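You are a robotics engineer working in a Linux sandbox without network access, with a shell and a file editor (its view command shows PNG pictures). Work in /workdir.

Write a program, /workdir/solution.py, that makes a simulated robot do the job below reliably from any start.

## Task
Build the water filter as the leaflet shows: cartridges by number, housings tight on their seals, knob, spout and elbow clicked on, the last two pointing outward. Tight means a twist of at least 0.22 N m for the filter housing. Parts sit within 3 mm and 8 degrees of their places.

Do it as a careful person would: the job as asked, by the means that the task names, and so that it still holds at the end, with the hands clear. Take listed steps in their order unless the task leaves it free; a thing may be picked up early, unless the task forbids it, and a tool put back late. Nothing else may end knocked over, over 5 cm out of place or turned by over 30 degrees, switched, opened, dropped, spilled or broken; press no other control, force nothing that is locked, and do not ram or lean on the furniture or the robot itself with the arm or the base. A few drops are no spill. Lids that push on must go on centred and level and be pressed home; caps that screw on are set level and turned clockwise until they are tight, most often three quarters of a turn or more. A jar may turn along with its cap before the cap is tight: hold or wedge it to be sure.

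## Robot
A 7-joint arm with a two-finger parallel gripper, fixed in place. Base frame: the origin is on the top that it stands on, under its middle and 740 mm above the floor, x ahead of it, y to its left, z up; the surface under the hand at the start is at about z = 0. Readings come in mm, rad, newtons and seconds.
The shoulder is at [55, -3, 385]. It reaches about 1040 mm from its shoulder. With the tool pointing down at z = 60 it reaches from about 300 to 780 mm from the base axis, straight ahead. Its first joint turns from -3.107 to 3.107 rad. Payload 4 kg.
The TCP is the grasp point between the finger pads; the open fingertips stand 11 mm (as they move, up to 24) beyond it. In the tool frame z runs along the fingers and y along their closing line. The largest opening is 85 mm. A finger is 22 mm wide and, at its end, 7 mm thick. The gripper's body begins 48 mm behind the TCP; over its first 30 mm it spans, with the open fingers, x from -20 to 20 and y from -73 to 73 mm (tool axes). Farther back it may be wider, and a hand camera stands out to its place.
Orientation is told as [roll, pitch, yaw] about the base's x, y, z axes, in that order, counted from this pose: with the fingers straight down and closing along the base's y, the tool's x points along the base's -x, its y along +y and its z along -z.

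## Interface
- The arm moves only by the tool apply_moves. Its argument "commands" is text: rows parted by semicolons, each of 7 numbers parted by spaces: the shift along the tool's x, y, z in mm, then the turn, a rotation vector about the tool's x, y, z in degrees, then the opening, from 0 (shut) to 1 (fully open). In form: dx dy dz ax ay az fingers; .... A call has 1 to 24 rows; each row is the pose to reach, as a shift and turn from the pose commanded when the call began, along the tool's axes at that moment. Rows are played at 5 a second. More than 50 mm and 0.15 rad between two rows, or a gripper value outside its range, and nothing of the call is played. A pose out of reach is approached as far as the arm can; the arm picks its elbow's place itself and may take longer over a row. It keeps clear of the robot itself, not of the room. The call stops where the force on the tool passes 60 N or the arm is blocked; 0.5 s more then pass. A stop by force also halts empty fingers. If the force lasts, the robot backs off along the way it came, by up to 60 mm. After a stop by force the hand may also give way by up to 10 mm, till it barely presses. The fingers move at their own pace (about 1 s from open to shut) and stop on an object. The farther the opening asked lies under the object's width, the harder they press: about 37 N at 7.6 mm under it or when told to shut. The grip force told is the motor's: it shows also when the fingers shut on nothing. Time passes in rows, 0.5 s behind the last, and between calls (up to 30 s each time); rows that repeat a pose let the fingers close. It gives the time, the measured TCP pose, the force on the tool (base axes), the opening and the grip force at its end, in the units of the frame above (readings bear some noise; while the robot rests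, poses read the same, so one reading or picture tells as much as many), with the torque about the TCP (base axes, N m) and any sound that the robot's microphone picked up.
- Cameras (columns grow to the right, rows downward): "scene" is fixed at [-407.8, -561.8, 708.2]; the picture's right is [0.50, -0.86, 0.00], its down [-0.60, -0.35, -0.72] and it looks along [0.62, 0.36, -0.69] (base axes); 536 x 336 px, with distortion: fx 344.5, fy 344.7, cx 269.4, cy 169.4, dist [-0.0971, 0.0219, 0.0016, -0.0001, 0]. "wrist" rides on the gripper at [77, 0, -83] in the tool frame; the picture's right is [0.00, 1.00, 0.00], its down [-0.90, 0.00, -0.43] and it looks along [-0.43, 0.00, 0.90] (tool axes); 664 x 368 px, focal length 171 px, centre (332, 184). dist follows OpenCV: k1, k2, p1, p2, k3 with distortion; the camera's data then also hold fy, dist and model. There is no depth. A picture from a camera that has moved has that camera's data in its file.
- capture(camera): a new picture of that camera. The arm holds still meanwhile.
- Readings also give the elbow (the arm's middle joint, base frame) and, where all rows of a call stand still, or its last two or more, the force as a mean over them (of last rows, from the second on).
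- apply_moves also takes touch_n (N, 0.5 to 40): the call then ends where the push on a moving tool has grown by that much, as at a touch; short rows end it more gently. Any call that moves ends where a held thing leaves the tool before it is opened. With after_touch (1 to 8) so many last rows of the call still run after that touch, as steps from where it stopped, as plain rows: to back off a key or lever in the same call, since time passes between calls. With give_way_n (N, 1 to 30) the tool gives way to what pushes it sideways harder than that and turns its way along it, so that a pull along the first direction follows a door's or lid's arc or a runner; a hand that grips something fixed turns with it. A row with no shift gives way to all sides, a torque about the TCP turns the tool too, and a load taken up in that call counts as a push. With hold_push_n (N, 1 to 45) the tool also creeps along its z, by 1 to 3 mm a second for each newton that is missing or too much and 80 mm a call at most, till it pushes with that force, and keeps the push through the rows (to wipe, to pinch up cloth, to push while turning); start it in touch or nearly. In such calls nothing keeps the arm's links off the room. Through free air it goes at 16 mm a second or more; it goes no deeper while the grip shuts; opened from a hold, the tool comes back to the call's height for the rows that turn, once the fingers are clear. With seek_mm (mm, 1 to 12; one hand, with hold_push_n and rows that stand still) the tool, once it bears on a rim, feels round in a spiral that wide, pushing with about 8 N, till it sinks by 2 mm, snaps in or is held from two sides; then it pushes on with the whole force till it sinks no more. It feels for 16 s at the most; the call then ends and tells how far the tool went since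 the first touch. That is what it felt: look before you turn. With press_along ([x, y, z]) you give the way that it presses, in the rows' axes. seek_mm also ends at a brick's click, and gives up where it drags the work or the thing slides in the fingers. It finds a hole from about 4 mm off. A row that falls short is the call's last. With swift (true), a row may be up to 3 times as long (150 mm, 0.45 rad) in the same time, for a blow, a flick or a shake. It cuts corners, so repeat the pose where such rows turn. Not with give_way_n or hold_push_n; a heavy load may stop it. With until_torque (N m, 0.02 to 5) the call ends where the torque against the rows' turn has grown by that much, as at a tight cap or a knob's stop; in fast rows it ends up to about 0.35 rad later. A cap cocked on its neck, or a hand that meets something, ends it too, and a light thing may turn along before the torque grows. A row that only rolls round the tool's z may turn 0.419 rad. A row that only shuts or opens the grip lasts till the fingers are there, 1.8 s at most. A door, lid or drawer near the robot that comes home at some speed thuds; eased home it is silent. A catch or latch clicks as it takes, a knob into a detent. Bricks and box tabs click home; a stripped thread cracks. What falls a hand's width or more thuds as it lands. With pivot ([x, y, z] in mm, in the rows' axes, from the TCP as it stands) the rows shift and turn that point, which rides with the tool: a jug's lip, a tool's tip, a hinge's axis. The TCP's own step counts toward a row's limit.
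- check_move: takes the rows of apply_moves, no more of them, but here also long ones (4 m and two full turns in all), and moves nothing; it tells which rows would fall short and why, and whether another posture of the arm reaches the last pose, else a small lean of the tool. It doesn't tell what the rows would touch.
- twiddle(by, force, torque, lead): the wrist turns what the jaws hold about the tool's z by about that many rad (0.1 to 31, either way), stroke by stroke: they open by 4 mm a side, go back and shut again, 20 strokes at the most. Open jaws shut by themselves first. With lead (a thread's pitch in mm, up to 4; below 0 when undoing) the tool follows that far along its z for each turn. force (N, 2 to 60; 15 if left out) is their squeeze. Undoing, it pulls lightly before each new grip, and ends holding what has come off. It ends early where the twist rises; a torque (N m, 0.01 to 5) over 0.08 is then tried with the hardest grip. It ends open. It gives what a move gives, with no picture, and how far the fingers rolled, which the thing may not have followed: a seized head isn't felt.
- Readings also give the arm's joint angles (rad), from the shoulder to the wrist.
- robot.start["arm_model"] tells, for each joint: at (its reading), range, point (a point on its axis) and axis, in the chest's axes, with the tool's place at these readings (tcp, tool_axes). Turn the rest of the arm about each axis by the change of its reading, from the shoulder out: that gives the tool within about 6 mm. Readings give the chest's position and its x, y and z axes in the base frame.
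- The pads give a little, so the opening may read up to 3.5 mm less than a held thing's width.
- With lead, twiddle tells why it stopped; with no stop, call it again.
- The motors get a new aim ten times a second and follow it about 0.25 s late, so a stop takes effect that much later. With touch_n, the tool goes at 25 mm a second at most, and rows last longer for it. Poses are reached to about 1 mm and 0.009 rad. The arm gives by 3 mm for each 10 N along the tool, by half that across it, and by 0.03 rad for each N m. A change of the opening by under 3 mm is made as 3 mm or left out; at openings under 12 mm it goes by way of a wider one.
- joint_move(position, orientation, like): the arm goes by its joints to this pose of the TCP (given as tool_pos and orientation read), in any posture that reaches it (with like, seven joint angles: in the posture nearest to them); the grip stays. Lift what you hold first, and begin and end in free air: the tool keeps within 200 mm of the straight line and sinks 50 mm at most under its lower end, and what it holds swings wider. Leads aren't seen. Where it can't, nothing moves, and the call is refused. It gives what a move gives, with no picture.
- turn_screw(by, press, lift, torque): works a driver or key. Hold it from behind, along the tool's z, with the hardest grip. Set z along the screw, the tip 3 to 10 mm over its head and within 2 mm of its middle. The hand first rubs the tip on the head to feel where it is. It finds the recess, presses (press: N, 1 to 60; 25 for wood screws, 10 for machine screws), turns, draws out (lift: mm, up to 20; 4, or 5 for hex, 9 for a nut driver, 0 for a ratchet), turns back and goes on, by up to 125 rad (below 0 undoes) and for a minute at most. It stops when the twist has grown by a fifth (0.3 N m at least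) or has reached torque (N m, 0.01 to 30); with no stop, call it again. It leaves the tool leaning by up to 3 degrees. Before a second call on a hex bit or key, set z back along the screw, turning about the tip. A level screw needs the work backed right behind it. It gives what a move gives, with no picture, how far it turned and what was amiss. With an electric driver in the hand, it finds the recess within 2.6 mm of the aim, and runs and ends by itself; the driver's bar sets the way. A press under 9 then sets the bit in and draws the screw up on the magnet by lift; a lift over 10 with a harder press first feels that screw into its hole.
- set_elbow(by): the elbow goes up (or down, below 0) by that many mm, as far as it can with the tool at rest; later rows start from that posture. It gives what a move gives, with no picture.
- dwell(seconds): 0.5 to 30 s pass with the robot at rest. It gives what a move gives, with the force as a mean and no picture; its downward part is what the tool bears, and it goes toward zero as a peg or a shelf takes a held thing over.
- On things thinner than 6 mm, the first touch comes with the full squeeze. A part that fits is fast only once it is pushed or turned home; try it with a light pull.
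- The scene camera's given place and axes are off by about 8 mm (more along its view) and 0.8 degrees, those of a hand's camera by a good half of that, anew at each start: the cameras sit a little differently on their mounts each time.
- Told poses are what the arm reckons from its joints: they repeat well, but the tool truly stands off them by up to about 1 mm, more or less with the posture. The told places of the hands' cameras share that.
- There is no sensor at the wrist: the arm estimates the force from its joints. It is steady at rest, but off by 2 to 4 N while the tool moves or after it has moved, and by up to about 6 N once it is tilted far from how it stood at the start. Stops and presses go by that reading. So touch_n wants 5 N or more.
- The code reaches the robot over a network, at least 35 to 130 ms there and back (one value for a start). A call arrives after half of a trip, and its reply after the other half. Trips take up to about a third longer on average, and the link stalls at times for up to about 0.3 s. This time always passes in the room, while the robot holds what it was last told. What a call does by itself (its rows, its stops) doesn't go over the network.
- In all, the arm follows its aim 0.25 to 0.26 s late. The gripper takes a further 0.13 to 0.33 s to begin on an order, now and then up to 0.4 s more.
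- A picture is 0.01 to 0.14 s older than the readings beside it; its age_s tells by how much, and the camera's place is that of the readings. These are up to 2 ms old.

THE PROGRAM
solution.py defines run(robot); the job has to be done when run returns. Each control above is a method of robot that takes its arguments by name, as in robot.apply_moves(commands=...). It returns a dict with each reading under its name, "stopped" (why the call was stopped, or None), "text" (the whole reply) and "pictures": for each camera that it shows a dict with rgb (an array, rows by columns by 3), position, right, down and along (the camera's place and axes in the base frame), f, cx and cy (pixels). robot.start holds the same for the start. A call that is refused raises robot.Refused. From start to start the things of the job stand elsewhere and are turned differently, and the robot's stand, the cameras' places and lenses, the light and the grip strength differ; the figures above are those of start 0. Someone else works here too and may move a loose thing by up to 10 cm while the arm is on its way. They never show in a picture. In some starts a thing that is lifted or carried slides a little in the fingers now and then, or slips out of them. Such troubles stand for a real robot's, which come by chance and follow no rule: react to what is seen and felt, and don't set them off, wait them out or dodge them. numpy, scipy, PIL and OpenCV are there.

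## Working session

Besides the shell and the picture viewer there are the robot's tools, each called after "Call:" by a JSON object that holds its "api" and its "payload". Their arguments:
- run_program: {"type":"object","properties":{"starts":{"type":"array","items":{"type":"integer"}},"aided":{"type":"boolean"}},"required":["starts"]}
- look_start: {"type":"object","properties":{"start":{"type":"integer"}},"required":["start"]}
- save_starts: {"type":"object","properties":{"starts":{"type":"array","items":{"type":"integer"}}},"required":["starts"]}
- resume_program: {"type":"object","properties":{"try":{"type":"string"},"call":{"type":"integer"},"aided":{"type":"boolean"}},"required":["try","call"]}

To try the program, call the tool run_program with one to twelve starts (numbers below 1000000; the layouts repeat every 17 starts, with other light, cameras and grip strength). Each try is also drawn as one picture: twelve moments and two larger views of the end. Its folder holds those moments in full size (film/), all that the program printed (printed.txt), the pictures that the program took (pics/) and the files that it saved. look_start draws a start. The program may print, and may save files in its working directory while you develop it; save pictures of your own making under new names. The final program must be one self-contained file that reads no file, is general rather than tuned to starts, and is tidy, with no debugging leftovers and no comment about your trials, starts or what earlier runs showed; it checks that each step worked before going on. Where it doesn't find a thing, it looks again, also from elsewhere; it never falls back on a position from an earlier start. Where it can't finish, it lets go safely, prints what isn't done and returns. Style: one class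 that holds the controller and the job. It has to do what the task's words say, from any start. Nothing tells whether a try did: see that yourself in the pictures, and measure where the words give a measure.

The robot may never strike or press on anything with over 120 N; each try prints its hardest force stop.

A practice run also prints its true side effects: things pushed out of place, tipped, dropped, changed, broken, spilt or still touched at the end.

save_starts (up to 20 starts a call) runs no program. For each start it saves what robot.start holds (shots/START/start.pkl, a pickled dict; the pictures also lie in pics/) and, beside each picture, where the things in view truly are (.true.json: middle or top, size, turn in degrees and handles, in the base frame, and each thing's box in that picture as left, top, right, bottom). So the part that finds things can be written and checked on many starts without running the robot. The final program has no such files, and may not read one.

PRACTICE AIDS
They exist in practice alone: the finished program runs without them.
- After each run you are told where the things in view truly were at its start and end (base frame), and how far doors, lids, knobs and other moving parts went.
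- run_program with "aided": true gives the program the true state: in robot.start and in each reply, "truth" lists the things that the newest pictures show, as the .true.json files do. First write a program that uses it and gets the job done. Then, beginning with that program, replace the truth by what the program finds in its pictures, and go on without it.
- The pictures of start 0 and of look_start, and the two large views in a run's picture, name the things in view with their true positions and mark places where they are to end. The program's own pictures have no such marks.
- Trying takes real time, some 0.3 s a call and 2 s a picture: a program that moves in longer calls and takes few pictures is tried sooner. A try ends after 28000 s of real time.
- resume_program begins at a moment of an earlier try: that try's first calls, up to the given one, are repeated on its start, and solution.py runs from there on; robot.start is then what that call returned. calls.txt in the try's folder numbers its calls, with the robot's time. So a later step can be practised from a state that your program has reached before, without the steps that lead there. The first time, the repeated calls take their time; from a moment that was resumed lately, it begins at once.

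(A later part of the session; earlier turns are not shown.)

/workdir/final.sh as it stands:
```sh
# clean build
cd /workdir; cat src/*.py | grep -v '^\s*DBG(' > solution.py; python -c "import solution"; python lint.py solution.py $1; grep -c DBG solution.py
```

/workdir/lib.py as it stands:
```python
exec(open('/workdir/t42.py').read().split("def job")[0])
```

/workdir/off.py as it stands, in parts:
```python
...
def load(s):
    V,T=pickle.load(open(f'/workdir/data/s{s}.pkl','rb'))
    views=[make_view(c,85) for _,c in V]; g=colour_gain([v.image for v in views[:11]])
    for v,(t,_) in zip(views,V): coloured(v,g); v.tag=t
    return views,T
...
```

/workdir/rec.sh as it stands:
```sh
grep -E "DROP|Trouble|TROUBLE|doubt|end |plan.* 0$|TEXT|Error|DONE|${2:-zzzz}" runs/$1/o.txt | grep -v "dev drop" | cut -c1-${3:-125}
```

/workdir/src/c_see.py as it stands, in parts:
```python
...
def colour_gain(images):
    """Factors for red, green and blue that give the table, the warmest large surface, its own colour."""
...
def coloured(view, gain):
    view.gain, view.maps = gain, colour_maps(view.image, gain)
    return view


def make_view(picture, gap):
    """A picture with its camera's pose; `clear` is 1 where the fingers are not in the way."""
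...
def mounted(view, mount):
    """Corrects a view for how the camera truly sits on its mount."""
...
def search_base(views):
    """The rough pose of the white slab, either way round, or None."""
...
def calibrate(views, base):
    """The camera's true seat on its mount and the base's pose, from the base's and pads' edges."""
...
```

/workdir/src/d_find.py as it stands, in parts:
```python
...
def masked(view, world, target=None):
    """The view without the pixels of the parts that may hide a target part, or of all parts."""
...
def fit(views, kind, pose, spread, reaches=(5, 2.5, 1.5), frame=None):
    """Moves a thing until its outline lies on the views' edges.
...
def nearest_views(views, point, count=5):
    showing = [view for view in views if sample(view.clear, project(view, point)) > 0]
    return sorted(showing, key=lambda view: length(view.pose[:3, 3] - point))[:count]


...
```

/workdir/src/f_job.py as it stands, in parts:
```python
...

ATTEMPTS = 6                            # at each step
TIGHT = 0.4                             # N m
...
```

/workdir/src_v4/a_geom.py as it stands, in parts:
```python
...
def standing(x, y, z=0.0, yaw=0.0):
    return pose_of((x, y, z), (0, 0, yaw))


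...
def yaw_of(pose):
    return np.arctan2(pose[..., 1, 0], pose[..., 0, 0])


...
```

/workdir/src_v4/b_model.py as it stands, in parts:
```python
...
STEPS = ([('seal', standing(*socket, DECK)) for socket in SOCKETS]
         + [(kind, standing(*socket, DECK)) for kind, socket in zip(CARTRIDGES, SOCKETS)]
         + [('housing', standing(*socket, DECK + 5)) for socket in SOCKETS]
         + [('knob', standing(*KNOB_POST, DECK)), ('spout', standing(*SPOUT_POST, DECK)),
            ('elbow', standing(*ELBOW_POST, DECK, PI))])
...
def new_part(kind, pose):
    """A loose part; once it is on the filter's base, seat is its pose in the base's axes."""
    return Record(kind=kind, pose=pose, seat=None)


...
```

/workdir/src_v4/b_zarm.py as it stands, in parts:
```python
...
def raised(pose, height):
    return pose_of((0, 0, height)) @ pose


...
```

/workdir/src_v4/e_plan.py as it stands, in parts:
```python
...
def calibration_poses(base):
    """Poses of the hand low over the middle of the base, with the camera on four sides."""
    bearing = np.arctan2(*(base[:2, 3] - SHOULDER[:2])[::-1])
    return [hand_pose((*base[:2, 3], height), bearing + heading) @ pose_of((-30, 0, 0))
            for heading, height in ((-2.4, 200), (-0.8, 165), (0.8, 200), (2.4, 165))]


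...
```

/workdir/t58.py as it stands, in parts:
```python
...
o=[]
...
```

Call:
{"api": "run_program", "payload": {"starts": [410], "aided": true}}

```text
start 410: the program ran to its end; ended at 871 s after 375 calls; force stops 0; side effects: none; picture: runs/051_start410/film.png
truly, at the start (base frame, mm): water filter base middle [357.0, -251.0, 34.0], turned -174.0 degrees; housing seal middle [478.0, -395.0, 19.0], turned 174.0 degrees; sediment cartridge middle [608.0, -287.0, 50.0], turned -55.0 degrees; housing seal middle [388.0, -386.0, 19.0], turned 174.0 degrees; carbon cartridge middle [602.0, -105.0, 50.0], turned -133.0 degrees; housing seal middle [299.0, -377.0, 19.0], turned 174.0 degrees; mineral cartridge middle [608.0, -353.0, 50.0], turned -113.0 degrees; filter housing middle [212.0, -91.0, 58.0], turned 58.0 degrees; filter housing middle [37.0, -246.0, 58.0], turned 149.0 degrees; filter housing middle [43.0, -366.0, 58.0], turned 178.0 degrees; gooseneck spout middle [-28.0, -163.0, 65.0], turned -159.0 degrees; inlet elbow middle [754.0, -281.0, 18.0], turned 88.0 degrees; flow knob middle [716.0, -192.0, 13.0], turned -95.0 degrees; seal rest middle [388.0, -386.0, 8.0], turned 174.0 degrees; leaflet middle [322.0, -549.0, 133.0], turned -179.0 degrees
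truly, at the end (base frame, mm): water filter base middle [356.0, -249.0, 34.0], turned -175.0 degrees; housing seal middle [356.0, -256.0, 45.0], turned -178.0 degrees; sediment cartridge middle [441.0, -249.0, 92.0], turned -16.0 degrees; housing seal middle [442.0, -248.0, 44.0], turned -176.0 degrees; carbon cartridge middle [357.0, -257.0, 92.0], turned -153.0 degrees; mineral cartridge middle [272.0, -265.0, 92.0], turned -115.0 degrees; filter housing middle [272.0, -265.0, 104.0], turned 64.0 degrees; filter housing middle [357.0, -257.0, 104.0], turned -139.0 degrees; filter housing middle [441.0, -249.0, 104.0], turned -153.0 degrees; gooseneck spout middle [193.0, -290.0, 107.0], turned -175.0 degrees; inlet elbow middle [510.0, -243.0, 60.0], turned -176.0 degrees; flow knob middle [208.0, -236.0, 55.0], turned 94.0 degrees; seal rest middle [392.0, -385.0, 8.0], turned 172.0 degrees; leaflet middle [322.0, -549.0, 133.0], turned -179.0 degrees
```

```bash
cd /workdir && cp dev/clean_049.py solution.py; r=$(ls -d runs/*_start410 | tail -1); r=${r#runs/}; ./rec.sh $r "MOVED|Trouble|Giving|plan|load|locate" | awk '$1+0>285 || $1+0==0' | cut -c1-150 | head -90
```

```text
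296 plan knob 6.46 28 [-0.29 719 27.9 -0.13 0.1 0] 1
298 locate knob 0.88 true [-0.5 -0.9 0] tilt 0 
300 locate knob 0.92 true [-0.5 -0.8 0] tilt 0 
307 load knob true [-0.3 0.3 -0.3] tilt 0
324 plan spout 19 8 [-2.3 257.3 129.1 -0.51 0.31 0] 1
326 locate spout 0.93 true [1.3 -0.9 -0.9] tilt 0 yaw -1 
328 locate spout 0.87 true [-0.8 -0.6 -0.9] tilt 0 yaw 1 
335 load spout true [-0.2 -0.7 -0.4] tilt 0 yaw 1
341 plan elbow 13.8 16 [-0.48 707.6 32.4 -1.14 0.1 0.21] 1
343 locate elbow 0.86 true [0.3 -0.9 0] tilt 0 yaw -2 
345 locate elbow 0.83 true [0.3 -0.9 0] tilt 0 yaw -1 
351 load elbow true [-0.3 0.2 0.3] tilt 0 yaw -1
375 DONE sed 1 car 0 min 1 hou 1 hou 1 hou 1 kno 1 spo 1/y0 elb 1/y-1
```

```bash
cd /workdir && python - <<'E'
import glob,cv2,json,numpy as np
P=sorted(glob.glob('runs/050_start410/pics/*wrist.png'))
sel=[]
for p in P:
    n=int(p.split('/')[-1][:3]); j=json.load(open(p[:-3]+'json')); pos=j.get('position') or j.get('pos')
    if 350<n<680 and pos[2]<390: sel.append((n,p,np.round(pos)))
print([(n,q.tolist()) for n,_,q in sel])
ims=[]
for n,p,q in sel[:48]:
    im=cv2.resize(cv2.imread(p)[40:300,192:472],(224,208)); cv2.putText(im,str(n),(3,16),0,0.55,(0,255,255),2); ims.append(im)
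while len(ims)%8: ims.append(ims[0]*0)
cv2.imwrite('v/spout410.png',np.vstack([np.hstack(ims[i:i+8]) for i in range(0,len(ims),8)]))
E
```

```text
[(357, [-124.0, -197.0, 280.0]), (359, [-120.0, -202.0, 227.0]), (396, [182.0, -342.0, 295.0]), (398, [276.0, -288.0, 295.0]), (400, [8.0, -187.0, 295.0]), (403, [-106.0, -238.0, 295.0]), (405, [-129.0, -200.0, 279.0]), (407, [-125.0, -204.0, 225.0]), (414, [105.0, -299.0, 270.0]), (451, [183.0, -343.0, 296.0]), (453, [276.0, -289.0, 295.0]), (455, [190.0, -321.0, 296.0]), (457, [84.0, -340.0, 295.0]), (493, [182.0, -343.0, 294.0]), (495, [276.0, -290.0, 295.0]), (497, [211.0, -309.0, 295.0]), (499, [110.0, -346.0, 295.0]), (504, [46.0, -316.0, 258.0]), (506, [46.0, -312.0, 204.0]), (544, [182.0, -342.0, 296.0]), (546, [276.0, -288.0, 295.0]), (548, [161.0, -324.0, 296.0]), (550, [56.0, -343.0, 295.0]), (553, [58.0, -410.0, 212.0]), (555, [61.0, -410.0, 159.0]), (589, [182.0, -343.0, 294.0]), (591, [275.0, -289.0, 295.0]), (593, [158.0, -326.0, 295.0]), (596, [53.0, -345.0, 295.0]), (598, [50.0, -409.0, 212.0]), (600, [55.0, -413.0, 159.0]), (611, [105.0, -365.0, 232.0]), (613, [104.0, -364.0, 178.0]), (626, [181.0, -308.0, 304.0]), (628, [175.0, -318.0, 251.0]), (634, [288.0, -282.0, 280.0]), (642, [724.0, -386.0, 204.0]), (644, [728.0, -386.0, 151.0])]
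```

View /workdir/v/spout410.png

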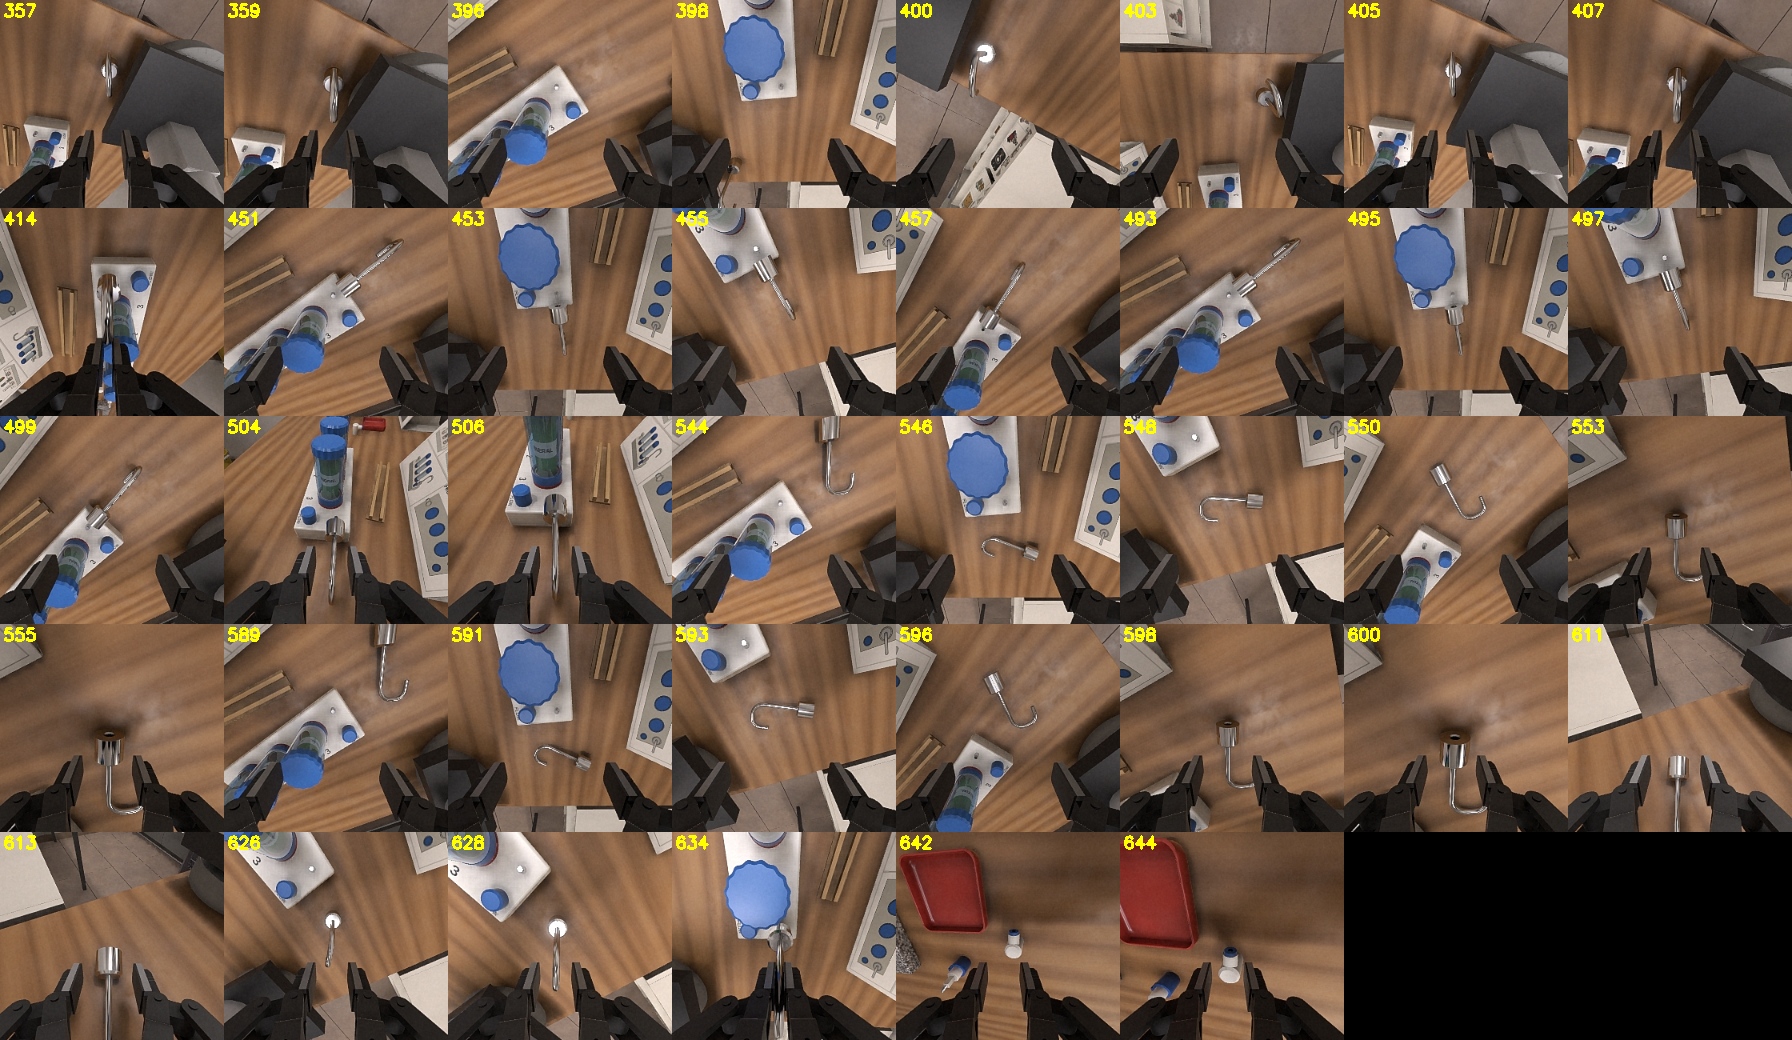

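```bash
cd /workdir && sed -i 's/^ATTEMPTS = 6 /ATTEMPTS = 9 /' src/f_job.py && ./final.sh all; diff dev/clean_049.py solution.py; grep -n "DBG\|truth\|open(\|pickle" solution.py; cp solution.py dev/clean_052.py; md5sum solution.py; grep -n "#" solution.py | grep -v -- "-----" | cut -c1-150
```

```text
0
1196c1196
< ATTEMPTS = 6                            # at each step
---
> ATTEMPTS = 9                            # at each step
d1ece0f3ace6793d354d35cebec66671  solution.py
95:LOOSE_HOUSING = 53.0                    # the height of a housing's foot before it is screwed on
99:# The leaflet's steps in their order: each part with its seat in the axes of the filter's base.
170:POINTING = ('elbow', 'spout')           # their x axes must end pointing outward
221:NEAREST, FARTHEST = 249.0, 724.0        # of the wrist from the shoulder
222:MOST_ROLL = 2.7                         # of the camera's side away from straight outward
227:HIGH = 340.0                            # a height of the TCP that clears all on the table
821:MARGINS = {2.5: 300.0, 5.0: 2.5, 10.0: 0.8, 15.0: 0.35, 25.0: 0.12}    # and the cost of entering each
823:DETOUR = 7.0                            # the cost of setting a part down to take it anew
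824:RUN_IN = 35.0                           # how far the hand goes along its own axis to take a part
825:STRADDLE = 48.0                         # an opening that passes a neck but not its seal
826:DRAG_GAP = 8.0                          # an opening that keeps a round part from rolling
827:STROKE = PI / 2                         # of the hand, when it turns a housing
828:LEAST_STEEP = 0.45                      # the sine of the fingers' slope
1196:ATTEMPTS = 9                            # at each step
1197:TIGHT = 0.4                             # N m
1198:SLIDE = 30.0                            # how far a part may slide down in the fingers
1199:SURE, DOUBTFUL = 1.2, 0.5               # merits of a guess from afar
1200:# The wrist's radius, the camera's heading and the range of bearings (degrees) in the search for the base.
1202:# Where a part is lowered in turn, from its seat's middle; the second place gives the rim's height.
```

Call:
{"api": "run_program", "payload": {"starts": [500,501,502,503,504,505,506,507,508,509]}}

```text
start 500: the program ran to its end; ended at 942 s after 400 calls; force stops 0; side effects: none; picture: runs/052_start500/film.png
truly, at the start (base frame, mm): water filter base middle [268.0, 263.0, 34.0], turned -104.0 degrees; housing seal middle [405.0, 304.0, 19.0], turned -90.0 degrees; sediment cartridge middle [275.0, 523.0, 50.0], turned -3.0 degrees; housing seal middle [406.0, 214.0, 19.0], turned -90.0 degrees; carbon cartridge middle [112.0, 491.0, 50.0], turned -161.0 degrees; housing seal middle [406.0, 124.0, 19.0], turned -90.0 degrees; mineral cartridge middle [397.0, 519.0, 50.0], turned 42.0 degrees; filter housing middle [189.0, 24.0, 58.0], turned 34.0 degrees; filter housing middle [303.0, -70.0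, 58.0], turned 179.0 degrees; filter housing middle [389.0, -79.0, 58.0], turned 23.0 degrees; gooseneck spout middle [160.0, -112.0, 65.0], turned 102.0 degrees; inlet elbow middle [88.0, 565.0, 18.0], turned 82.0 degrees; flow knob middle [499.0, 575.0, 13.0], turned -41.0 degrees; seal rest middle [406.0, 214.0, 8.0], turned -90.0 degrees; leaflet middle [586.0, 250.0, 133.0], turned -90.0 degrees
truly, at the end (base frame, mm): water filter base middle [267.0, 263.0, 34.0], turned -104.0 degrees; sediment cartridge middle [294.0, 343.0, 92.0], turned -13.0 degrees; housing seal middle [295.0, 344.0, 44.0], turned -80.0 degrees; carbon cartridge middle [274.0, 261.0, 92.0], turned 159.0 degrees; mineral cartridge middle [254.0, 179.0, 92.0], turned 32.0 degrees; filter housing middle [254.0, 178.0, 104.0], turned 77.0 degrees; filter housing middle [274.0, 261.0, 104.0], turned -111.0 degrees; filter housing middle [295.0, 343.0, 104.0], turned 94.0 degrees; gooseneck spout middle [252.0, 96.0, 107.0], turned -104.0 degrees; inlet elbow middle [311.0, 410.0, 60.0], turned -104.0 degrees; flow knob middle [205.0, 127.0, 55.0], turned 29.0 degrees; seal rest middle [405.0, 214.0, 8.0], turned -90.0 degrees; leaflet middle [586.0, 250.0, 133.0], turned -90.0 degrees
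Trouble: the fingers missed the elbow

start 501: the program ran to its end; ended at 928 s after 387 calls; force stops 0; side effects: none; picture: runs/052_start501/film.png
truly, at the start (base frame, mm): water filter base middle [258.0, -225.0, 34.0], turned -85.0 degrees; housing seal middle [405.0, -186.0, 19.0], turned -93.0 degrees; sediment cartridge middle [292.0, 12.0, 50.0], turned -72.0 degrees; housing seal middle [401.0, -276.0, 19.0], turned -93.0 degrees; carbon cartridge middle [229.0, 71.0, 50.0], turned -159.0 degrees; housing seal middle [397.0, -366.0, 19.0], turned -93.0 degrees; mineral cartridge middle [443.0, -52.0, 50.0], turned -172.0 degrees; filter housing middle [140.0, -470.0, 58.0], turned -57.0 degrees; filter housing middle [343.0, -459.0, 58.0], turned -52.0 degrees; filter housing middle [417.0, -545.0, 58.0], turned -180.0 degrees; gooseneck spout middle [222.0, -563.0, 65.0], turned -136.0 degrees; inlet elbow middle [147.0, 37.0, 18.0], turned -62.0 degrees; flow knob middle [366.0, 109.0, 13.0], turned 77.0 degrees; leaflet middle [576.0, -217.0, 133.0], turned -90.0 degrees; seal rest middle [401.0, -276.0, 8.0], turned -93.0 degrees
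truly, at the end (base frame, mm): water filter base middle [257.0, -225.0, 34.0], turned -85.0 degrees; housing seal middle [257.0, -140.0, 44.0], turned -21.0 degrees; sediment cartridge middle [256.0, -140.0, 92.0], turned -102.0 degrees; carbon cartridge middle [265.0, -225.0, 92.0], turned 131.0 degrees; mineral cartridge middle [272.0, -309.0, 92.0], turned -172.0 degrees; filter housing middle [265.0, -224.0, 104.0], turned -49.0 degrees; filter housing middle [257.0, -140.0, 104.0], turned -42.0 degrees; filter housing middle [273.0, -309.0, 104.0], turned 142.0 degrees; gooseneck spout middle [298.0, -387.0, 107.0], turned -85.0 degrees; inlet elbow middle [250.0, -71.0, 60.0], turned -84.0 degrees; flow knob middle [243.0, -373.0, 55.0], turned -54.0 degrees; seal rest middle [406.0, -276.0, 8.0], turned -92.0 degrees; leaflet middle [576.0, -217.0, 133.0], turned -90.0 degrees

start 502: the program ran to its end; ended at 877 s after 371 calls; force stops 0; side effects: none; picture: runs/052_start502/film.png
truly, at the start (base frame, mm): water filter base middle [389.0, 65.0, 34.0], turned -126.0 degrees; housing seal middle [607.0, 40.0, 19.0], turned -134.0 degrees; sediment cartridge middle [704.0, 121.0, 50.0], turned -148.0 degrees; housing seal middle [545.0, -25.0, 19.0], turned -134.0 degrees; carbon cartridge middle [572.0, 249.0, 50.0], turned 33.0 degrees; housing seal middle [483.0, -90.0, 19.0], turned -134.0 degrees; mineral cartridge middle [766.0, 201.0, 50.0], turned 72.0 degrees; filter housing middle [204.0, -100.0, 58.0], turned -151.0 degrees; filter housing middle [281.0, -153.0, 58.0], turned -137.0 degrees; filter housing middle [311.0, -294.0, 58.0], turned -7.0 degrees; gooseneck spout middle [186.0, -212.0, 65.0], turned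 -112.0 degrees; inlet elbow middle [487.0, 313.0, 18.0], turned -111.0 degrees; flow knob middle [606.0, 177.0, 13.0], turned 83.0 degrees; seal rest middle [545.0, -25.0, 8.0], turned -134.0 degrees; leaflet middle [639.0, -155.0, 133.0], turned -133.0 degrees
truly, at the end (base frame, mm): water filter base middle [387.0, 65.0, 34.0], turned -126.0 degrees; sediment cartridge middle [443.0, 129.0, 92.0], turned -148.0 degrees; carbon cartridge middle [393.0, 61.0, 92.0], turned 22.0 degrees; mineral cartridge middle [343.0, -8.0, 92.0], turned -39.0 degrees; filter housing middle [343.0, -8.0, 104.0], turned -71.0 degrees; filter housing middle [393.0, 60.0, 104.0], turned -51.0 degrees; filter housing middle [443.0, 129.0, 104.0], turned 65.0 degrees; inlet elbow middle [484.0, 184.0, 60.0], turned -126.0 degrees; flow knob middle [279.0, -37.0, 55.0], turned -8.0 degrees; seal rest middle [545.0, -24.0, 8.0], turned -133.0 degrees; leaflet middle [639.0, -155.0, 133.0], turned -133.0 degrees

start 503: the program ran to its end; ended at 846 s after 351 calls; force stops 0; side effects: none; picture: runs/052_start503/film.png
truly, at the start (base frame, mm): water filter base middle [403.0, 78.0, 34.0], turned -145.0 degrees; housing seal middle [590.0, 14.0, 19.0], turned -135.0 degrees; sediment cartridge middle [633.0, 159.0, 50.0], turned -87.0 degrees; housing seal middle [526.0, -49.0, 19.0], turned -135.0 degrees; carbon cartridge middle [432.0, 289.0, 50.0], turned -162.0 degrees; housing seal middle [462.0, -113.0, 19.0], turned -135.0 degrees; mineral cartridge middle [619.0, 236.0, 50.0], turned 163.0 degrees; filter housing middle [215.0, -82.0, 58.0], turned -136.0 degrees; filter housing middle [386.0, -172.0, 58.0], turned -47.0 degrees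; filter housing middle [311.0, -262.0, 58.0], turned -72.0 degrees; gooseneck spout middle [146.0, -175.0, 65.0], turned 93.0 degrees; inlet elbow middle [518.0, 270.0, 18.0], turned -140.0 degrees; flow knob middle [702.0, 263.0, 13.0], turned 12.0 degrees; leaflet middle [647.0, -163.0, 133.0], turned -131.0 degrees; seal rest middle [526.0, -49.0, 8.0], turned -135.0 degrees
truly, at the end (base frame, mm): water filter base middle [401.0, 78.0, 34.0], turned -146.0 degrees; sediment cartridge middle [475.0, 119.0, 92.0], turned -138.0 degrees; carbon cartridge middle [405.0, 71.0, 92.0], turned 177.0 degrees; mineral cartridge middle [335.0, 24.0, 92.0], turned 142.0 degrees; filter housing middle [335.0, 23.0, 104.0], turned -98.0 degrees; filter housing middle [475.0, 119.0, 104.0], turned -10.0 degrees; filter housing middle [405.0, 71.0, 104.0], turned -21.0 degrees; gooseneck spout middle [278.0, -37.0, 107.0], turned -147.0 degrees; inlet elbow middle [532.0, 158.0, 60.0], turned -145.0 degrees; flow knob middle [265.0, 18.0, 55.0], turned 81.0 degrees; seal rest middle [526.0, -49.0, 8.0], turned -135.0 degrees; leaflet middle [647.0, -163.0, 133.0], turned -131.0 degrees

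start 504: the program ran to its end; ended at 1020 s after 422 calls; force stops 0; side effects: none; picture: runs/052_start504/film.png
truly, at the start (base frame, mm): water filter base middle [128.0, -239.0, 34.0], turned -141.0 degrees; housing seal middle [300.0, -285.0, 19.0], turned -134.0 degrees; sediment cartridge middle [300.0, -111.0, 50.0], turned -136.0 degrees; housing seal middle [238.0, -350.0, 19.0], turned -134.0 degrees; carbon cartridge middle [246.0, -9.0, 50.0], turned -134.0 degrees; housing seal middle [175.0, -414.0, 19.0], turned -134.0 degrees; mineral cartridge middle [391.0, -144.0, 50.0], turned -89.0 degrees; filter housing middle [-94.0, -434.0, 58.0], turned -139.0 degrees; filter housing middle [-42.0, -500.0, 58.0], turned -109.0 degrees; filter housing middle [154.0, -629.0, 58.0], turned 71.0 degrees; gooseneck spout middle [-166.0, -304.0, 65.0], turned 67.0 degrees; inlet elbow middle [329.0, -6.0, 18.0], turned -177.0 degrees; flow knob middle [370.0, -59.0, 13.0], turned 153.0 degrees; leaflet middle [362.0, -442.0, 133.0], turned -138.0 degrees; seal rest middle [238.0, -350.0, 8.0], turned -134.0 degrees
truly, at the end (base frame, mm): water filter base middle [128.0, -238.0, 34.0], turned -141.0 degrees; housing seal middle [66.0, -298.0, 44.0], turned -120.0 degrees; sediment cartridge middle [200.0, -192.0, 92.0], turned -167.0 degrees; carbon cartridge middle [134.0, -244.0, 92.0], turned 124.0 degrees; mineral cartridge middle [67.0, -298.0, 92.0], turned -167.0 degrees; filter housing middle [133.0, -245.0, 104.0], turned 178.0 degrees; filter housing middle [200.0, -191.0, 104.0], turned -101.0 degrees; filter housing middle [67.0, -298.0, 104.0], turned 88.0 degrees; gooseneck spout middle [15.0, -362.0,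 107.0], turned -141.0 degrees; inlet elbow middle [253.0, -149.0, 60.0], turned -142.0 degrees; flow knob middle [-3.0, -309.0, 55.0], turned -20.0 degrees; seal rest middle [236.0, -350.0, 8.0], turned -134.0 degrees; leaflet middle [362.0, -442.0, 133.0], turned -138.0 degrees
Trouble: the knob slipped out of the fingers

start 505: the program ran to its end; ended at 878 s after 349 calls; force stops 0; side effects: none; picture: runs/052_start505/film.png
truly, at the start (base frame, mm): water filter base middle [237.0, 357.0, 34.0], turned -85.0 degrees; housing seal middle [398.0, 349.0, 19.0], turned -86.0 degrees; sediment cartridge middle [280.0, 586.0, 50.0], turned -75.0 degrees; housing seal middle [405.0, 259.0, 19.0], turned -86.0 degrees; carbon cartridge middle [185.0, 603.0, 50.0], turned -75.0 degrees; housing seal middle [412.0, 170.0, 19.0], turned -86.0 degrees; mineral cartridge middle [399.0, 562.0, 50.0], turned 71.0 degrees; filter housing middle [190.0, 112.0, 58.0], turned -70.0 degrees; filter housing middle [312.0, 100.0, 58.0], turned -148.0 degrees; filter housing middle [416.0, 20.0, 58.0], turned -87.0 degrees; gooseneck spout middle [241.0, -29.0, 65.0], turned -45.0 degrees; inlet elbow middle [287.0, 729.0, 18.0], turned -38.0 degrees; flow knob middle [267.0, 666.0, 13.0], turned -145.0 degrees; seal rest middle [405.0, 259.0, 8.0], turned -86.0 degrees
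truly, at the end (base frame, mm): water filter base middle [236.0, 357.0, 34.0], turned -85.0 degrees; sediment cartridge middle [237.0, 442.0, 92.0], turned -50.0 degrees; carbon cartridge middle [244.0, 357.0, 92.0], turned -85.0 degrees; mineral cartridge middle [251.0, 273.0, 92.0], turned 71.0 degrees; filter housing middle [251.0, 273.0, 104.0], turned -48.0 degrees; filter housing middle [244.0, 358.0, 104.0], turned -101.0 degrees; filter housing middle [237.0, 442.0, 104.0], turned -9.0 degrees; gooseneck spout middle [275.0, 194.0, 107.0], turned -86.0 degrees; inlet elbow middle [232.0, 511.0, 60.0], turned -86.0 degrees; flow knob middle [221.0, 209.0, 55.0], turned -42.0 degrees; leaflet middle [562.0, 337.0, 133.0], turned -88.0 degrees

start 506: the program ran to its end; ended at 903 s after 382 calls; force stops 0; side effects: none; picture: runs/052_start506/film.png
truly, at the start (base frame, mm): water filter base middle [420.0, -78.0, 34.0], turned -33.0 degrees; housing seal middle [456.0, 113.0, 19.0], turned -52.0 degrees; sediment cartridge middle [295.0, 144.0, 50.0], turned -154.0 degrees; housing seal middle [511.0, 42.0, 19.0], turned -52.0 degrees; carbon cartridge middle [233.0, 169.0, 50.0], turned -17.0 degrees; housing seal middle [566.0, -30.0, 19.0], turned -52.0 degrees; mineral cartridge middle [400.0, 256.0, 50.0], turned -52.0 degrees; filter housing middle [572.0, -274.0, 58.0], turned -37.0 degrees; filter housing middle [672.0, -170.0, 58.0], turned 49.0 degrees; filter housing middle [815.0, -218.0, 58.0], turned 55.0 degrees; gooseneck spout middle [699.0, -266.0, 65.0], turned 102.0 degrees; inlet elbow middle [145.0, 117.0, 18.0], turned 166.0 degrees; flow knob middle [336.0, 270.0, 13.0], turned 139.0 degrees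; leaflet middle [658.0, 120.0, 133.0], turned -45.0 degrees; seal rest middle [511.0, 42.0, 8.0], turned -52.0 degrees
truly, at the end (base frame, mm): water filter base middle [419.0, -79.0, 34.0], turned -33.0 degrees; sediment cartridge middle [353.0, -26.0, 92.0], turned -154.0 degrees; carbon cartridge middle [424.0, -72.0, 92.0], turned -77.0 degrees; mineral cartridge middle [495.0, -118.0, 92.0], turned -102.0 degrees; filter housing middle [352.0, -26.0, 104.0], turned -15.0 degrees; filter housing middle [424.0, -72.0, 104.0], turned 36.0 degrees; filter housing middle [495.0, -118.0, 104.0], turned -3.0 degrees; gooseneck spout middle [573.0, -147.0, 107.0], turned -33.0 degrees; inlet elbow middle [295.0, 11.0, 60.0], turned -33.0 degrees; flow knob middle [527.0, -181.0, 55.0], turned 39.0 degrees; seal rest middle [516.0, 37.0, 8.0], turned -52.0 degrees

start 507: the program ran to its end; ended at 964 s after 397 calls; force stops 0; side effects: none; picture: runs/052_start507/film.png
truly, at the start (base frame, mm): water filter base middle [329.0, -285.0, 34.0], turned -180.0 degrees; housing seal middle [394.0, -402.0, 19.0], turned -178.0 degrees; sediment cartridge middle [579.0, -236.0, 50.0], turned 141.0 degrees; housing seal middle [304.0, -405.0, 19.0], turned -178.0 degrees; carbon cartridge middle [425.0, -151.0, 50.0], turned 46.0 degrees; housing seal middle [214.0, -409.0, 19.0], turned -178.0 degrees; mineral cartridge middle [570.0, -393.0, 50.0], turned 8.0 degrees; filter housing middle [190.0, -144.0, 58.0], turned 157.0 degrees; filter housing middle [66.0, -182.0, 58.0], turned -142.0 degrees; filter housing middle [79.0, -422.0, 58.0], turned -46.0 degrees; gooseneck spout middle [-36.0, -165.0, 65.0], turned -151.0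 degrees; inlet elbow middle [586.0, -326.0, 18.0], turned 87.0 degrees; flow knob middle [726.0, -198.0, 13.0], turned 21.0 degrees
truly, at the end (base frame, mm): water filter base middle [329.0, -284.0, 34.0], turned 180.0 degrees; sediment cartridge middle [413.0, -291.0, 92.0], turned 121.0 degrees; carbon cartridge middle [329.0, -291.0, 92.0], turned 26.0 degrees; mineral cartridge middle [244.0, -291.0, 92.0], turned 7.0 degrees; filter housing middle [329.0, -292.0, 104.0], turned 165.0 degrees; filter housing middle [244.0, -292.0, 104.0], turned -85.0 degrees; filter housing middle [414.0, -292.0, 104.0], turned -29.0 degrees; gooseneck spout middle [163.0, -309.0, 107.0], turned 180.0 degrees; inlet elbow middle [482.0, -292.0, 60.0], turned -180.0 degrees; flow knob middle [183.0, -257.0, 55.0], turned 160.0 degrees; leaflet middle [388.0, -576.0, 133.0], turned -178.0 degrees; seal rest middle [303.0, -406.0, 8.0], turned -178.0 degrees
Trouble: the fingers missed the elbow

start 508: the program ran to its end; ended at 1433 s after 646 calls; force stops 0; side effects: none; picture: runs/052_start508/film.png
truly, at the start (base frame, mm): water filter base middle [417.0, 30.0, 34.0], turned -136.0 degrees; housing seal middle [584.0, 48.0, 19.0], turned -130.0 degrees; sediment cartridge middle [538.0, 266.0, 50.0], turned 143.0 degrees; housing seal middle [527.0, -21.0, 19.0], turned -130.0 degrees; carbon cartridge middle [490.0, 307.0, 50.0], turned -46.0 degrees; housing seal middle [469.0, -90.0, 19.0], turned -130.0 degrees; mineral cartridge middle [761.0, 120.0, 50.0], turned -95.0 degrees; filter housing middle [198.0, -94.0, 58.0], turned -77.0 degrees; filter housing middle [253.0, -184.0, 58.0], turned -144.0 degrees; filter housing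 middle [338.0, -223.0, 58.0], turned -34.0 degrees; gooseneck spout middle [127.0, -185.0, 65.0], turned -172.0 degrees; inlet elbow middle [681.0, 409.0, 18.0], turned -130.0 degrees; flow knob middle [690.0, 228.0, 13.0], turned 76.0 degrees; seal rest middle [527.0, -21.0, 8.0], turned -130.0 degrees; leaflet middle [631.0, -178.0, 133.0], turned -137.0 degrees
truly, at the end (base frame, mm): water filter base middle [414.0, 31.0, 34.0], turned -137.0 degrees; sediment cartridge middle [481.0, 84.0, 92.0], turned -176.0 degrees; carbon cartridge middle [420.0, 26.0, 92.0], turned -77.0 degrees; mineral cartridge middle [358.0, -32.0, 92.0], turned -106.0 degrees; filter housing middle [358.0, -33.0, 104.0], turned 5.0 degrees; filter housing middle [420.0, 25.0, 104.0], turned -78.0 degrees; filter housing middle [482.0, 84.0, 104.0], turned 3.0 degrees; gooseneck spout middle [312.0, -101.0, 107.0], turned -137.0 degrees; inlet elbow middle [532.0, 131.0, 60.0], turned -136.0 degrees; flow knob middle [290.0, -49.0, 55.0], turned -106.0 degrees; seal rest middle [527.0, -22.0, 8.0], turned -130.0 degrees; leaflet middle [631.0, -178.0, 133.0], turned -137.0 degrees
Trouble: the fingers missed the knob
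Trouble: the elbow does not sit as it should
Trouble: no elbow was found
Trouble: no elbow was found
Trouble: no elbow was found

start 509: the program ran to its end; ended at 1089 s after 464 calls; force stops 0; side effects: none; picture: runs/052_start509/film.png
truly, at the start (base frame, mm): water filter base middle [165.0, -219.0, 34.0], turned -133.0 degrees; housing seal middle [309.0, -251.0, 19.0], turned -132.0 degrees; sediment cartridge middle [285.0, -3.0, 50.0], turned -143.0 degrees; housing seal middle [248.0, -317.0, 19.0], turned -132.0 degrees; carbon cartridge middle [363.0, -31.0, 50.0], turned 28.0 degrees; housing seal middle [188.0, -384.0, 19.0], turned -132.0 degrees; mineral cartridge middle [386.0, -176.0, 50.0], turned -48.0 degrees; filter housing middle [-1.0, -188.0, 58.0], turned 180.0 degrees; filter housing middle [-73.0, -325.0, 58.0], turned -130.0 degrees; filter housing middle [69.0, -562.0, 58.0], turned -135.0 degrees; gooseneck spout middle [-189.0, -337.0, 65.0], turned 144.0 degrees; inlet elbow middle [401.0, 50.0, 18.0], turned -83.0 degrees; flow knob middle [514.0, -78.0, 13.0], turned -16.0 degrees; seal rest middle [248.0, -317.0, 8.0], turned -132.0 degrees; leaflet middle [394.0, -402.0, 133.0], turned -132.0 degrees
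truly, at the end (base frame, mm): water filter base middle [165.0, -219.0, 34.0], turned -133.0 degrees; sediment cartridge middle [229.0, -162.0, 92.0], turned 177.0 degrees; carbon cartridge middle [170.0, -224.0, 92.0], turned -63.0 degrees; mineral cartridge middle [112.0, -286.0, 92.0], turned -139.0 degrees; filter housing middle [112.0, -286.0, 104.0], turned 166.0 degrees; filter housing middle [228.0, -162.0, 104.0], turned -68.0 degrees; filter housing middle [170.0, -224.0, 104.0], turned -157.0 degrees; gooseneck spout middle [70.0, -357.0, 107.0], turned -134.0 degrees; inlet elbow middle [276.0, -112.0, 60.0], turned -137.0 degrees; flow knob middle [45.0, -307.0, 55.0], turned -157.0 degrees; seal rest middle [249.0, -317.0, 8.0], turned -132.0 degrees; leaflet middle [394.0, -402.0, 133.0], turned -132.0 degrees
Trouble: the elbow does not sit as it should
```

```bash
cd /workdir && python - <<'E'
import glob,cv2,json,numpy as np
rows=[]
for d in ('052_start502','052_start505'):
    P=sorted(glob.glob(f'runs/{d}/pics/*wrist.png'))[-4:-2]
    rows.append(np.hstack([cv2.imread(p) for p in P]))
cv2.imwrite('v/end_check2.png',np.vstack(rows))
P=sorted(glob.glob('runs/052_start508/pics/*wrist.png')); ims=[]
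for p in P:
    n=int(p.split('/')[-1][:3]); j=json.load(open(p[:-3]+'json')); pos=np.array(j['position'])
    q=np.array([j['right'],j['down'],j['along']])@(np.array([528,128,60])-pos)
    if n>395 and np.linalg.norm(q)<260 and q[2]>50:
        u,v=q[:2]/q[2]*171+(332,184)
        im=cv2.resize(cv2.getRectSubPix(cv2.imread(p),(110,110),(float(u),float(v))),(220,220),interpolation=cv2.INTER_CUBIC); cv2.putText(im,str(n),(3,16),0,0.55,(0,0,255),2); ims.append(im)
while len(ims)%7: ims.append(ims[0]*0)
cv2.imwrite('v/elbow508.png',np.vstack([np.hstack(ims[i:i+7]) for i in range(0,len(ims),7)]))
# base x y yaw | sediment carbon mineral | housings | spout x y yaw | elbow x y yaw | knob
R={500:((267,263,-104),[(294,343),(274,261),(254,179)],[(295,343),(274,261),(254,178)],(252,96,-104),(311,410,-104),(205,127)),
501:((257,-225,-85),[(256,-140),(265,-225),(272,-309)],[(257,-140),(265,-224),(273,-309)],(298,-387,-85),(250,-71,-84),(243,-373)),
502:((387,65,-126),[(443,129),(393,61),(343,-8)],[(443,129),(393,60),(343,-8)],None,(484,184,-126),(279,-37)),
503:((401,78,-146),[(475,119),(405,71),(335,24)],[(475,119),(405,71),(335,23)],(278,-37,-147),(532,158,-145),(265,18)),
504:((128,-238,-141),[(200,-192),(134,-244),(67,-298)],[(200,-191),(133,-245),(67,-298)],(15,-362,-141),(253,-149,-142),(-3,-309)),
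505:((236,357,-85),[(237,442),(244,357),(251,273)],[(237,442),(244,358),(251,273)],(275,194,-86),(232,511,-86),(221,209)),
506:((419,-79,-33),[(353,-26),(424,-72),(495,-118)],[(352,-26),(424,-72),(495,-118)],(573,-147,-33),(295,11,-33),(527,-181)),
507:((329,-284,180),[(413,-291),(329,-291),(244,-291)],[(414,-292),(329,-292),(244,-292)],(163,-309,180),(482,-292,180),(183,-257)),
508:((414,31,-137),[(481,84),(420,26),(358,-32)],[(482,84),(420,25),(358,-33)],(312,-101,-137),(532,131,-136),(290,-49)),
509:((165,-219,-133),[(229,-162),(170,-224),(112,-286)],[(228,-162),(170,-224),(112,-286)],(70,-357,-134),(276,-112,-137),(45,-307))}
for s,(b,C,H,sp,el,kn) in R.items():
    a=np.radians(b[2]); M=np.array([[np.cos(a),-np.sin(a)],[np.sin(a),np.cos(a)]]); e=lambda p,q:np.linalg.norm(np.array(p[:2])-b[:2]-M@q)
    S=[(-85,8),(0,8),(85,8)]
    print(s,'cart %.1f hous %.1f knob %.1f'%(max(map(e,C,S)),max(map(e,H,S)),e(kn,(146,-27.3))),'elbow %.1f/%d deg'%(e(el,(-154,8)),el[2]-b[2]),sp and 'spout %.1f/%d deg'%(e(sp,(165.5,26)),sp[2]-b[2]))
E
```

```text
500 cart 1.4 hous 0.8 knob 1.0 elbow 1.1/0 deg spout 0.2/0 deg
501 cart 1.6 hous 0.7 knob 0.5 elbow 1.6/1 deg spout 0.9/0 deg
502 cart 0.8 hous 0.7 knob 0.1 elbow 0.9/0 deg None
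503 cart 0.9 hous 0.9 knob 1.0 elbow 1.3/1 deg spout 1.0/-1 deg
504 cart 1.6 hous 0.9 knob 0.5 elbow 1.7/-1 deg spout 0.8/0 deg
505 cart 0.7 hous 0.6 knob 0.6 elbow 1.5/-1 deg spout 1.4/-1 deg
506 cart 0.9 hous 0.7 knob 0.6 elbow 1.0/0 deg spout 1.1/0 deg
507 cart 1.4 hous 0.0 knob 0.3 elbow 1.0/0 deg spout 1.1/0 deg
508 cart 1.1 hous 1.0 knob 1.5 elbow 0.8/1 deg spout 1.3/0 deg
509 cart 1.1 hous 1.1 knob 0.5 elbow 0.2/-4 deg spout 1.4/-1 deg
```

View /workdir/v/end_check2.png

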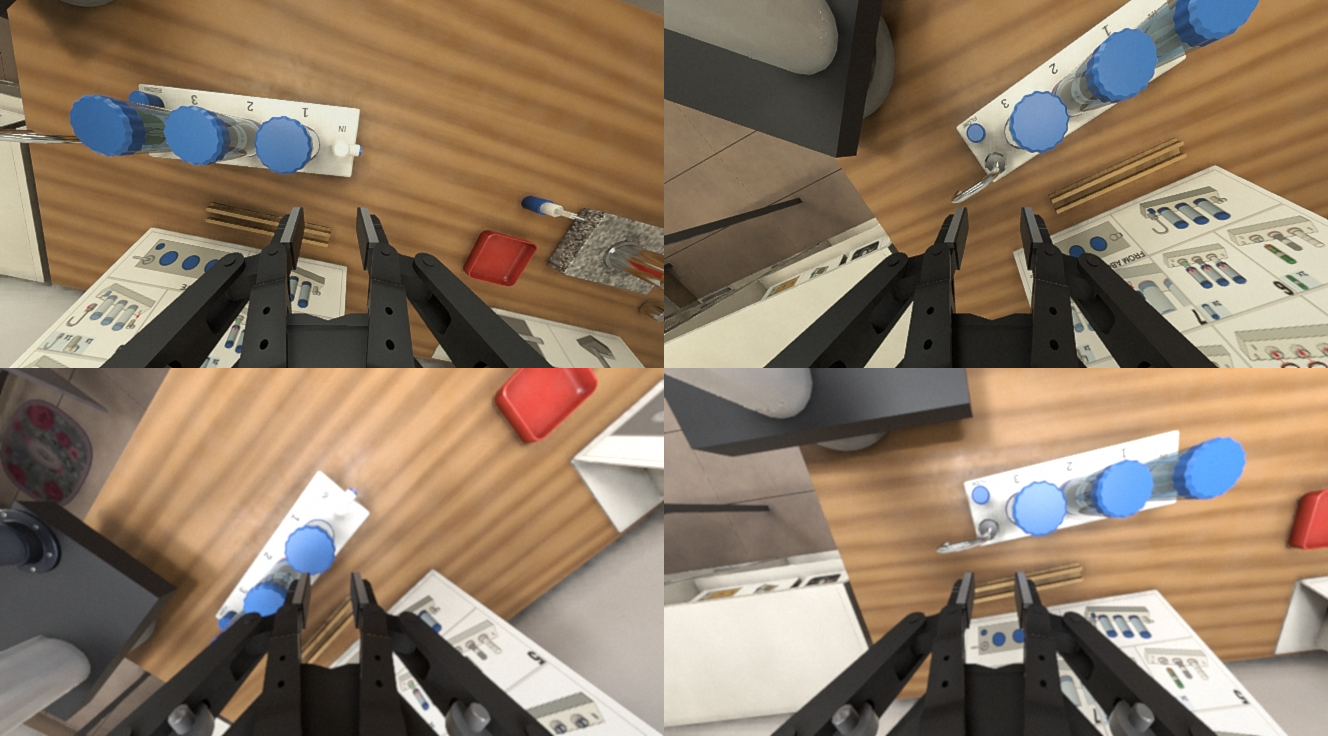

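View /workdir/v/elbow508.png

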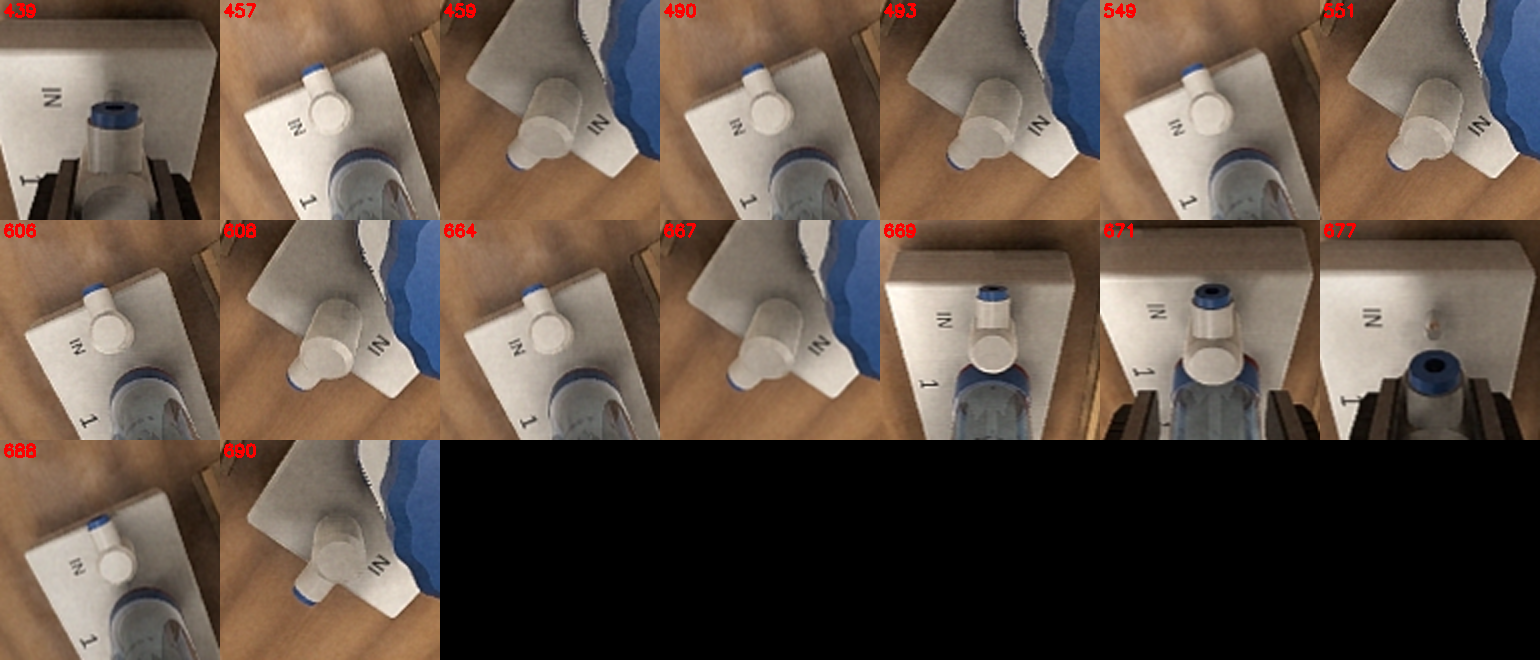

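```bash
cd /workdir && cat > t64.py <<'E'
exec(open('lib.py').read())
import json
D='runs/052_start508/pics/'
N=[int(p.split('/')[-1][:3]) for p in sorted(glob.glob(D+'*wrist.png'))][1:]
def V(n):
    j=json.load(open(D+'%03d_wrist.json'%n)); j['rgb']=cv2.imread(D+'%03d_wrist.png'%n)[...,::-1].copy(); return make_view(j,85)
views=[V(n) for n in N[:6]]; g=colour_gain([v.image for v in views]); b=search_base([coloured(v,g) for v in views])
k=len(calibration_poses(b))+2; close=[coloured(V(n),g) for n in N[6:6+k]]
m,b,s=calibrate(nearest_views(views,b[:3,3],3)+close,b); print(s,b[:2,3])
W=lambda n:coloured(mounted(V(n),m),g)
base=standing(414,31,0,np.radians(-136.7))
w=Record(base=base,leaflet=None,rest=None,clutter=None,parts=[new_part(k,base@s) for k,s in STEPS[:11]])
w.base,s=fit([masked(W(n),w) for n in N if 445<n<457],'base',base,(4,4,0,0,0,.02),(8,4,2,1.5),base); print(s,w.base[:2,3])
goal=w.base@STEPS[11][1]
for pair in ((457,459),(490,493),(549,551),(606,608),(664,667),(688,690)):
    vs=[masked(W(n),w,new_part('elbow',goal)) for n in pair]; out=[]
    for h in (0,13):
        for sh in (0.15,6):
            r=max((fit(vs,'elbow',raised(goal,h),(sh,sh,0,0,0,.3),R) for R in ((5,2.5,1.5),(12,7,4,2.5,1.5))),key=lambda r:r[1]); o=np.linalg.inv(goal)@r[0]
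            out.append('h%d s%g: %.2f (%.1f %.1f %.0f)'%(h,sh,r[1],*o[:2,3],np.degrees(yaw_of(o))))
    print(pair,' | '.join(out))
E
python t64.py
```

```text
0.9907048799380326 [416.2   30.82]
0.9429892141756548 [413.86  31.28]
(457, 459) h0 s0.15: 0.32 (3.5 3.6 -8) | h0 s6: 0.38 (5.9 2.0 -5) | h13 s0.15: 0.26 (-0.0 0.0 -9) | h13 s6: 0.24 (-0.8 0.3 -10)
(490, 493) h0 s0.15: 0.28 (3.1 3.2 -7) | h0 s6: 0.37 (6.6 1.7 -4) | h13 s0.15: 0.28 (-0.1 -0.0 -8) | h13 s6: 0.29 (-0.7 0.2 -9)
(549, 551) h0 s0.15: 0.31 (3.8 2.3 -5) | h0 s6: 0.42 (6.0 1.7 -4) | h13 s0.15: 0.26 (-0.1 0.0 -9) | h13 s6: 0.25 (-0.3 0.5 -10)
(606, 608) h0 s0.15: 0.28 (2.6 2.7 -7) | h0 s6: 0.38 (6.3 0.8 -3) | h13 s0.15: 0.27 (-0.1 0.0 -9) | h13 s6: 0.22 (-0.3 0.1 -9)
(664, 667) h0 s0.15: 0.33 (3.9 3.9 -9) | h0 s6: 0.35 (6.0 2.2 -5) | h13 s0.15: 0.28 (-0.1 0.1 -8) | h13 s6: 0.27 (-0.4 0.3 -9)
(688, 690) h0 s0.15: 0.41 (0.2 0.3 0) | h0 s6: 0.44 (0.2 0.8 -1) | h13 s0.15: 0.25 (-0.2 0.1 -7) | h13 s6: 0.33 (-5.0 -0.3 -7)
```

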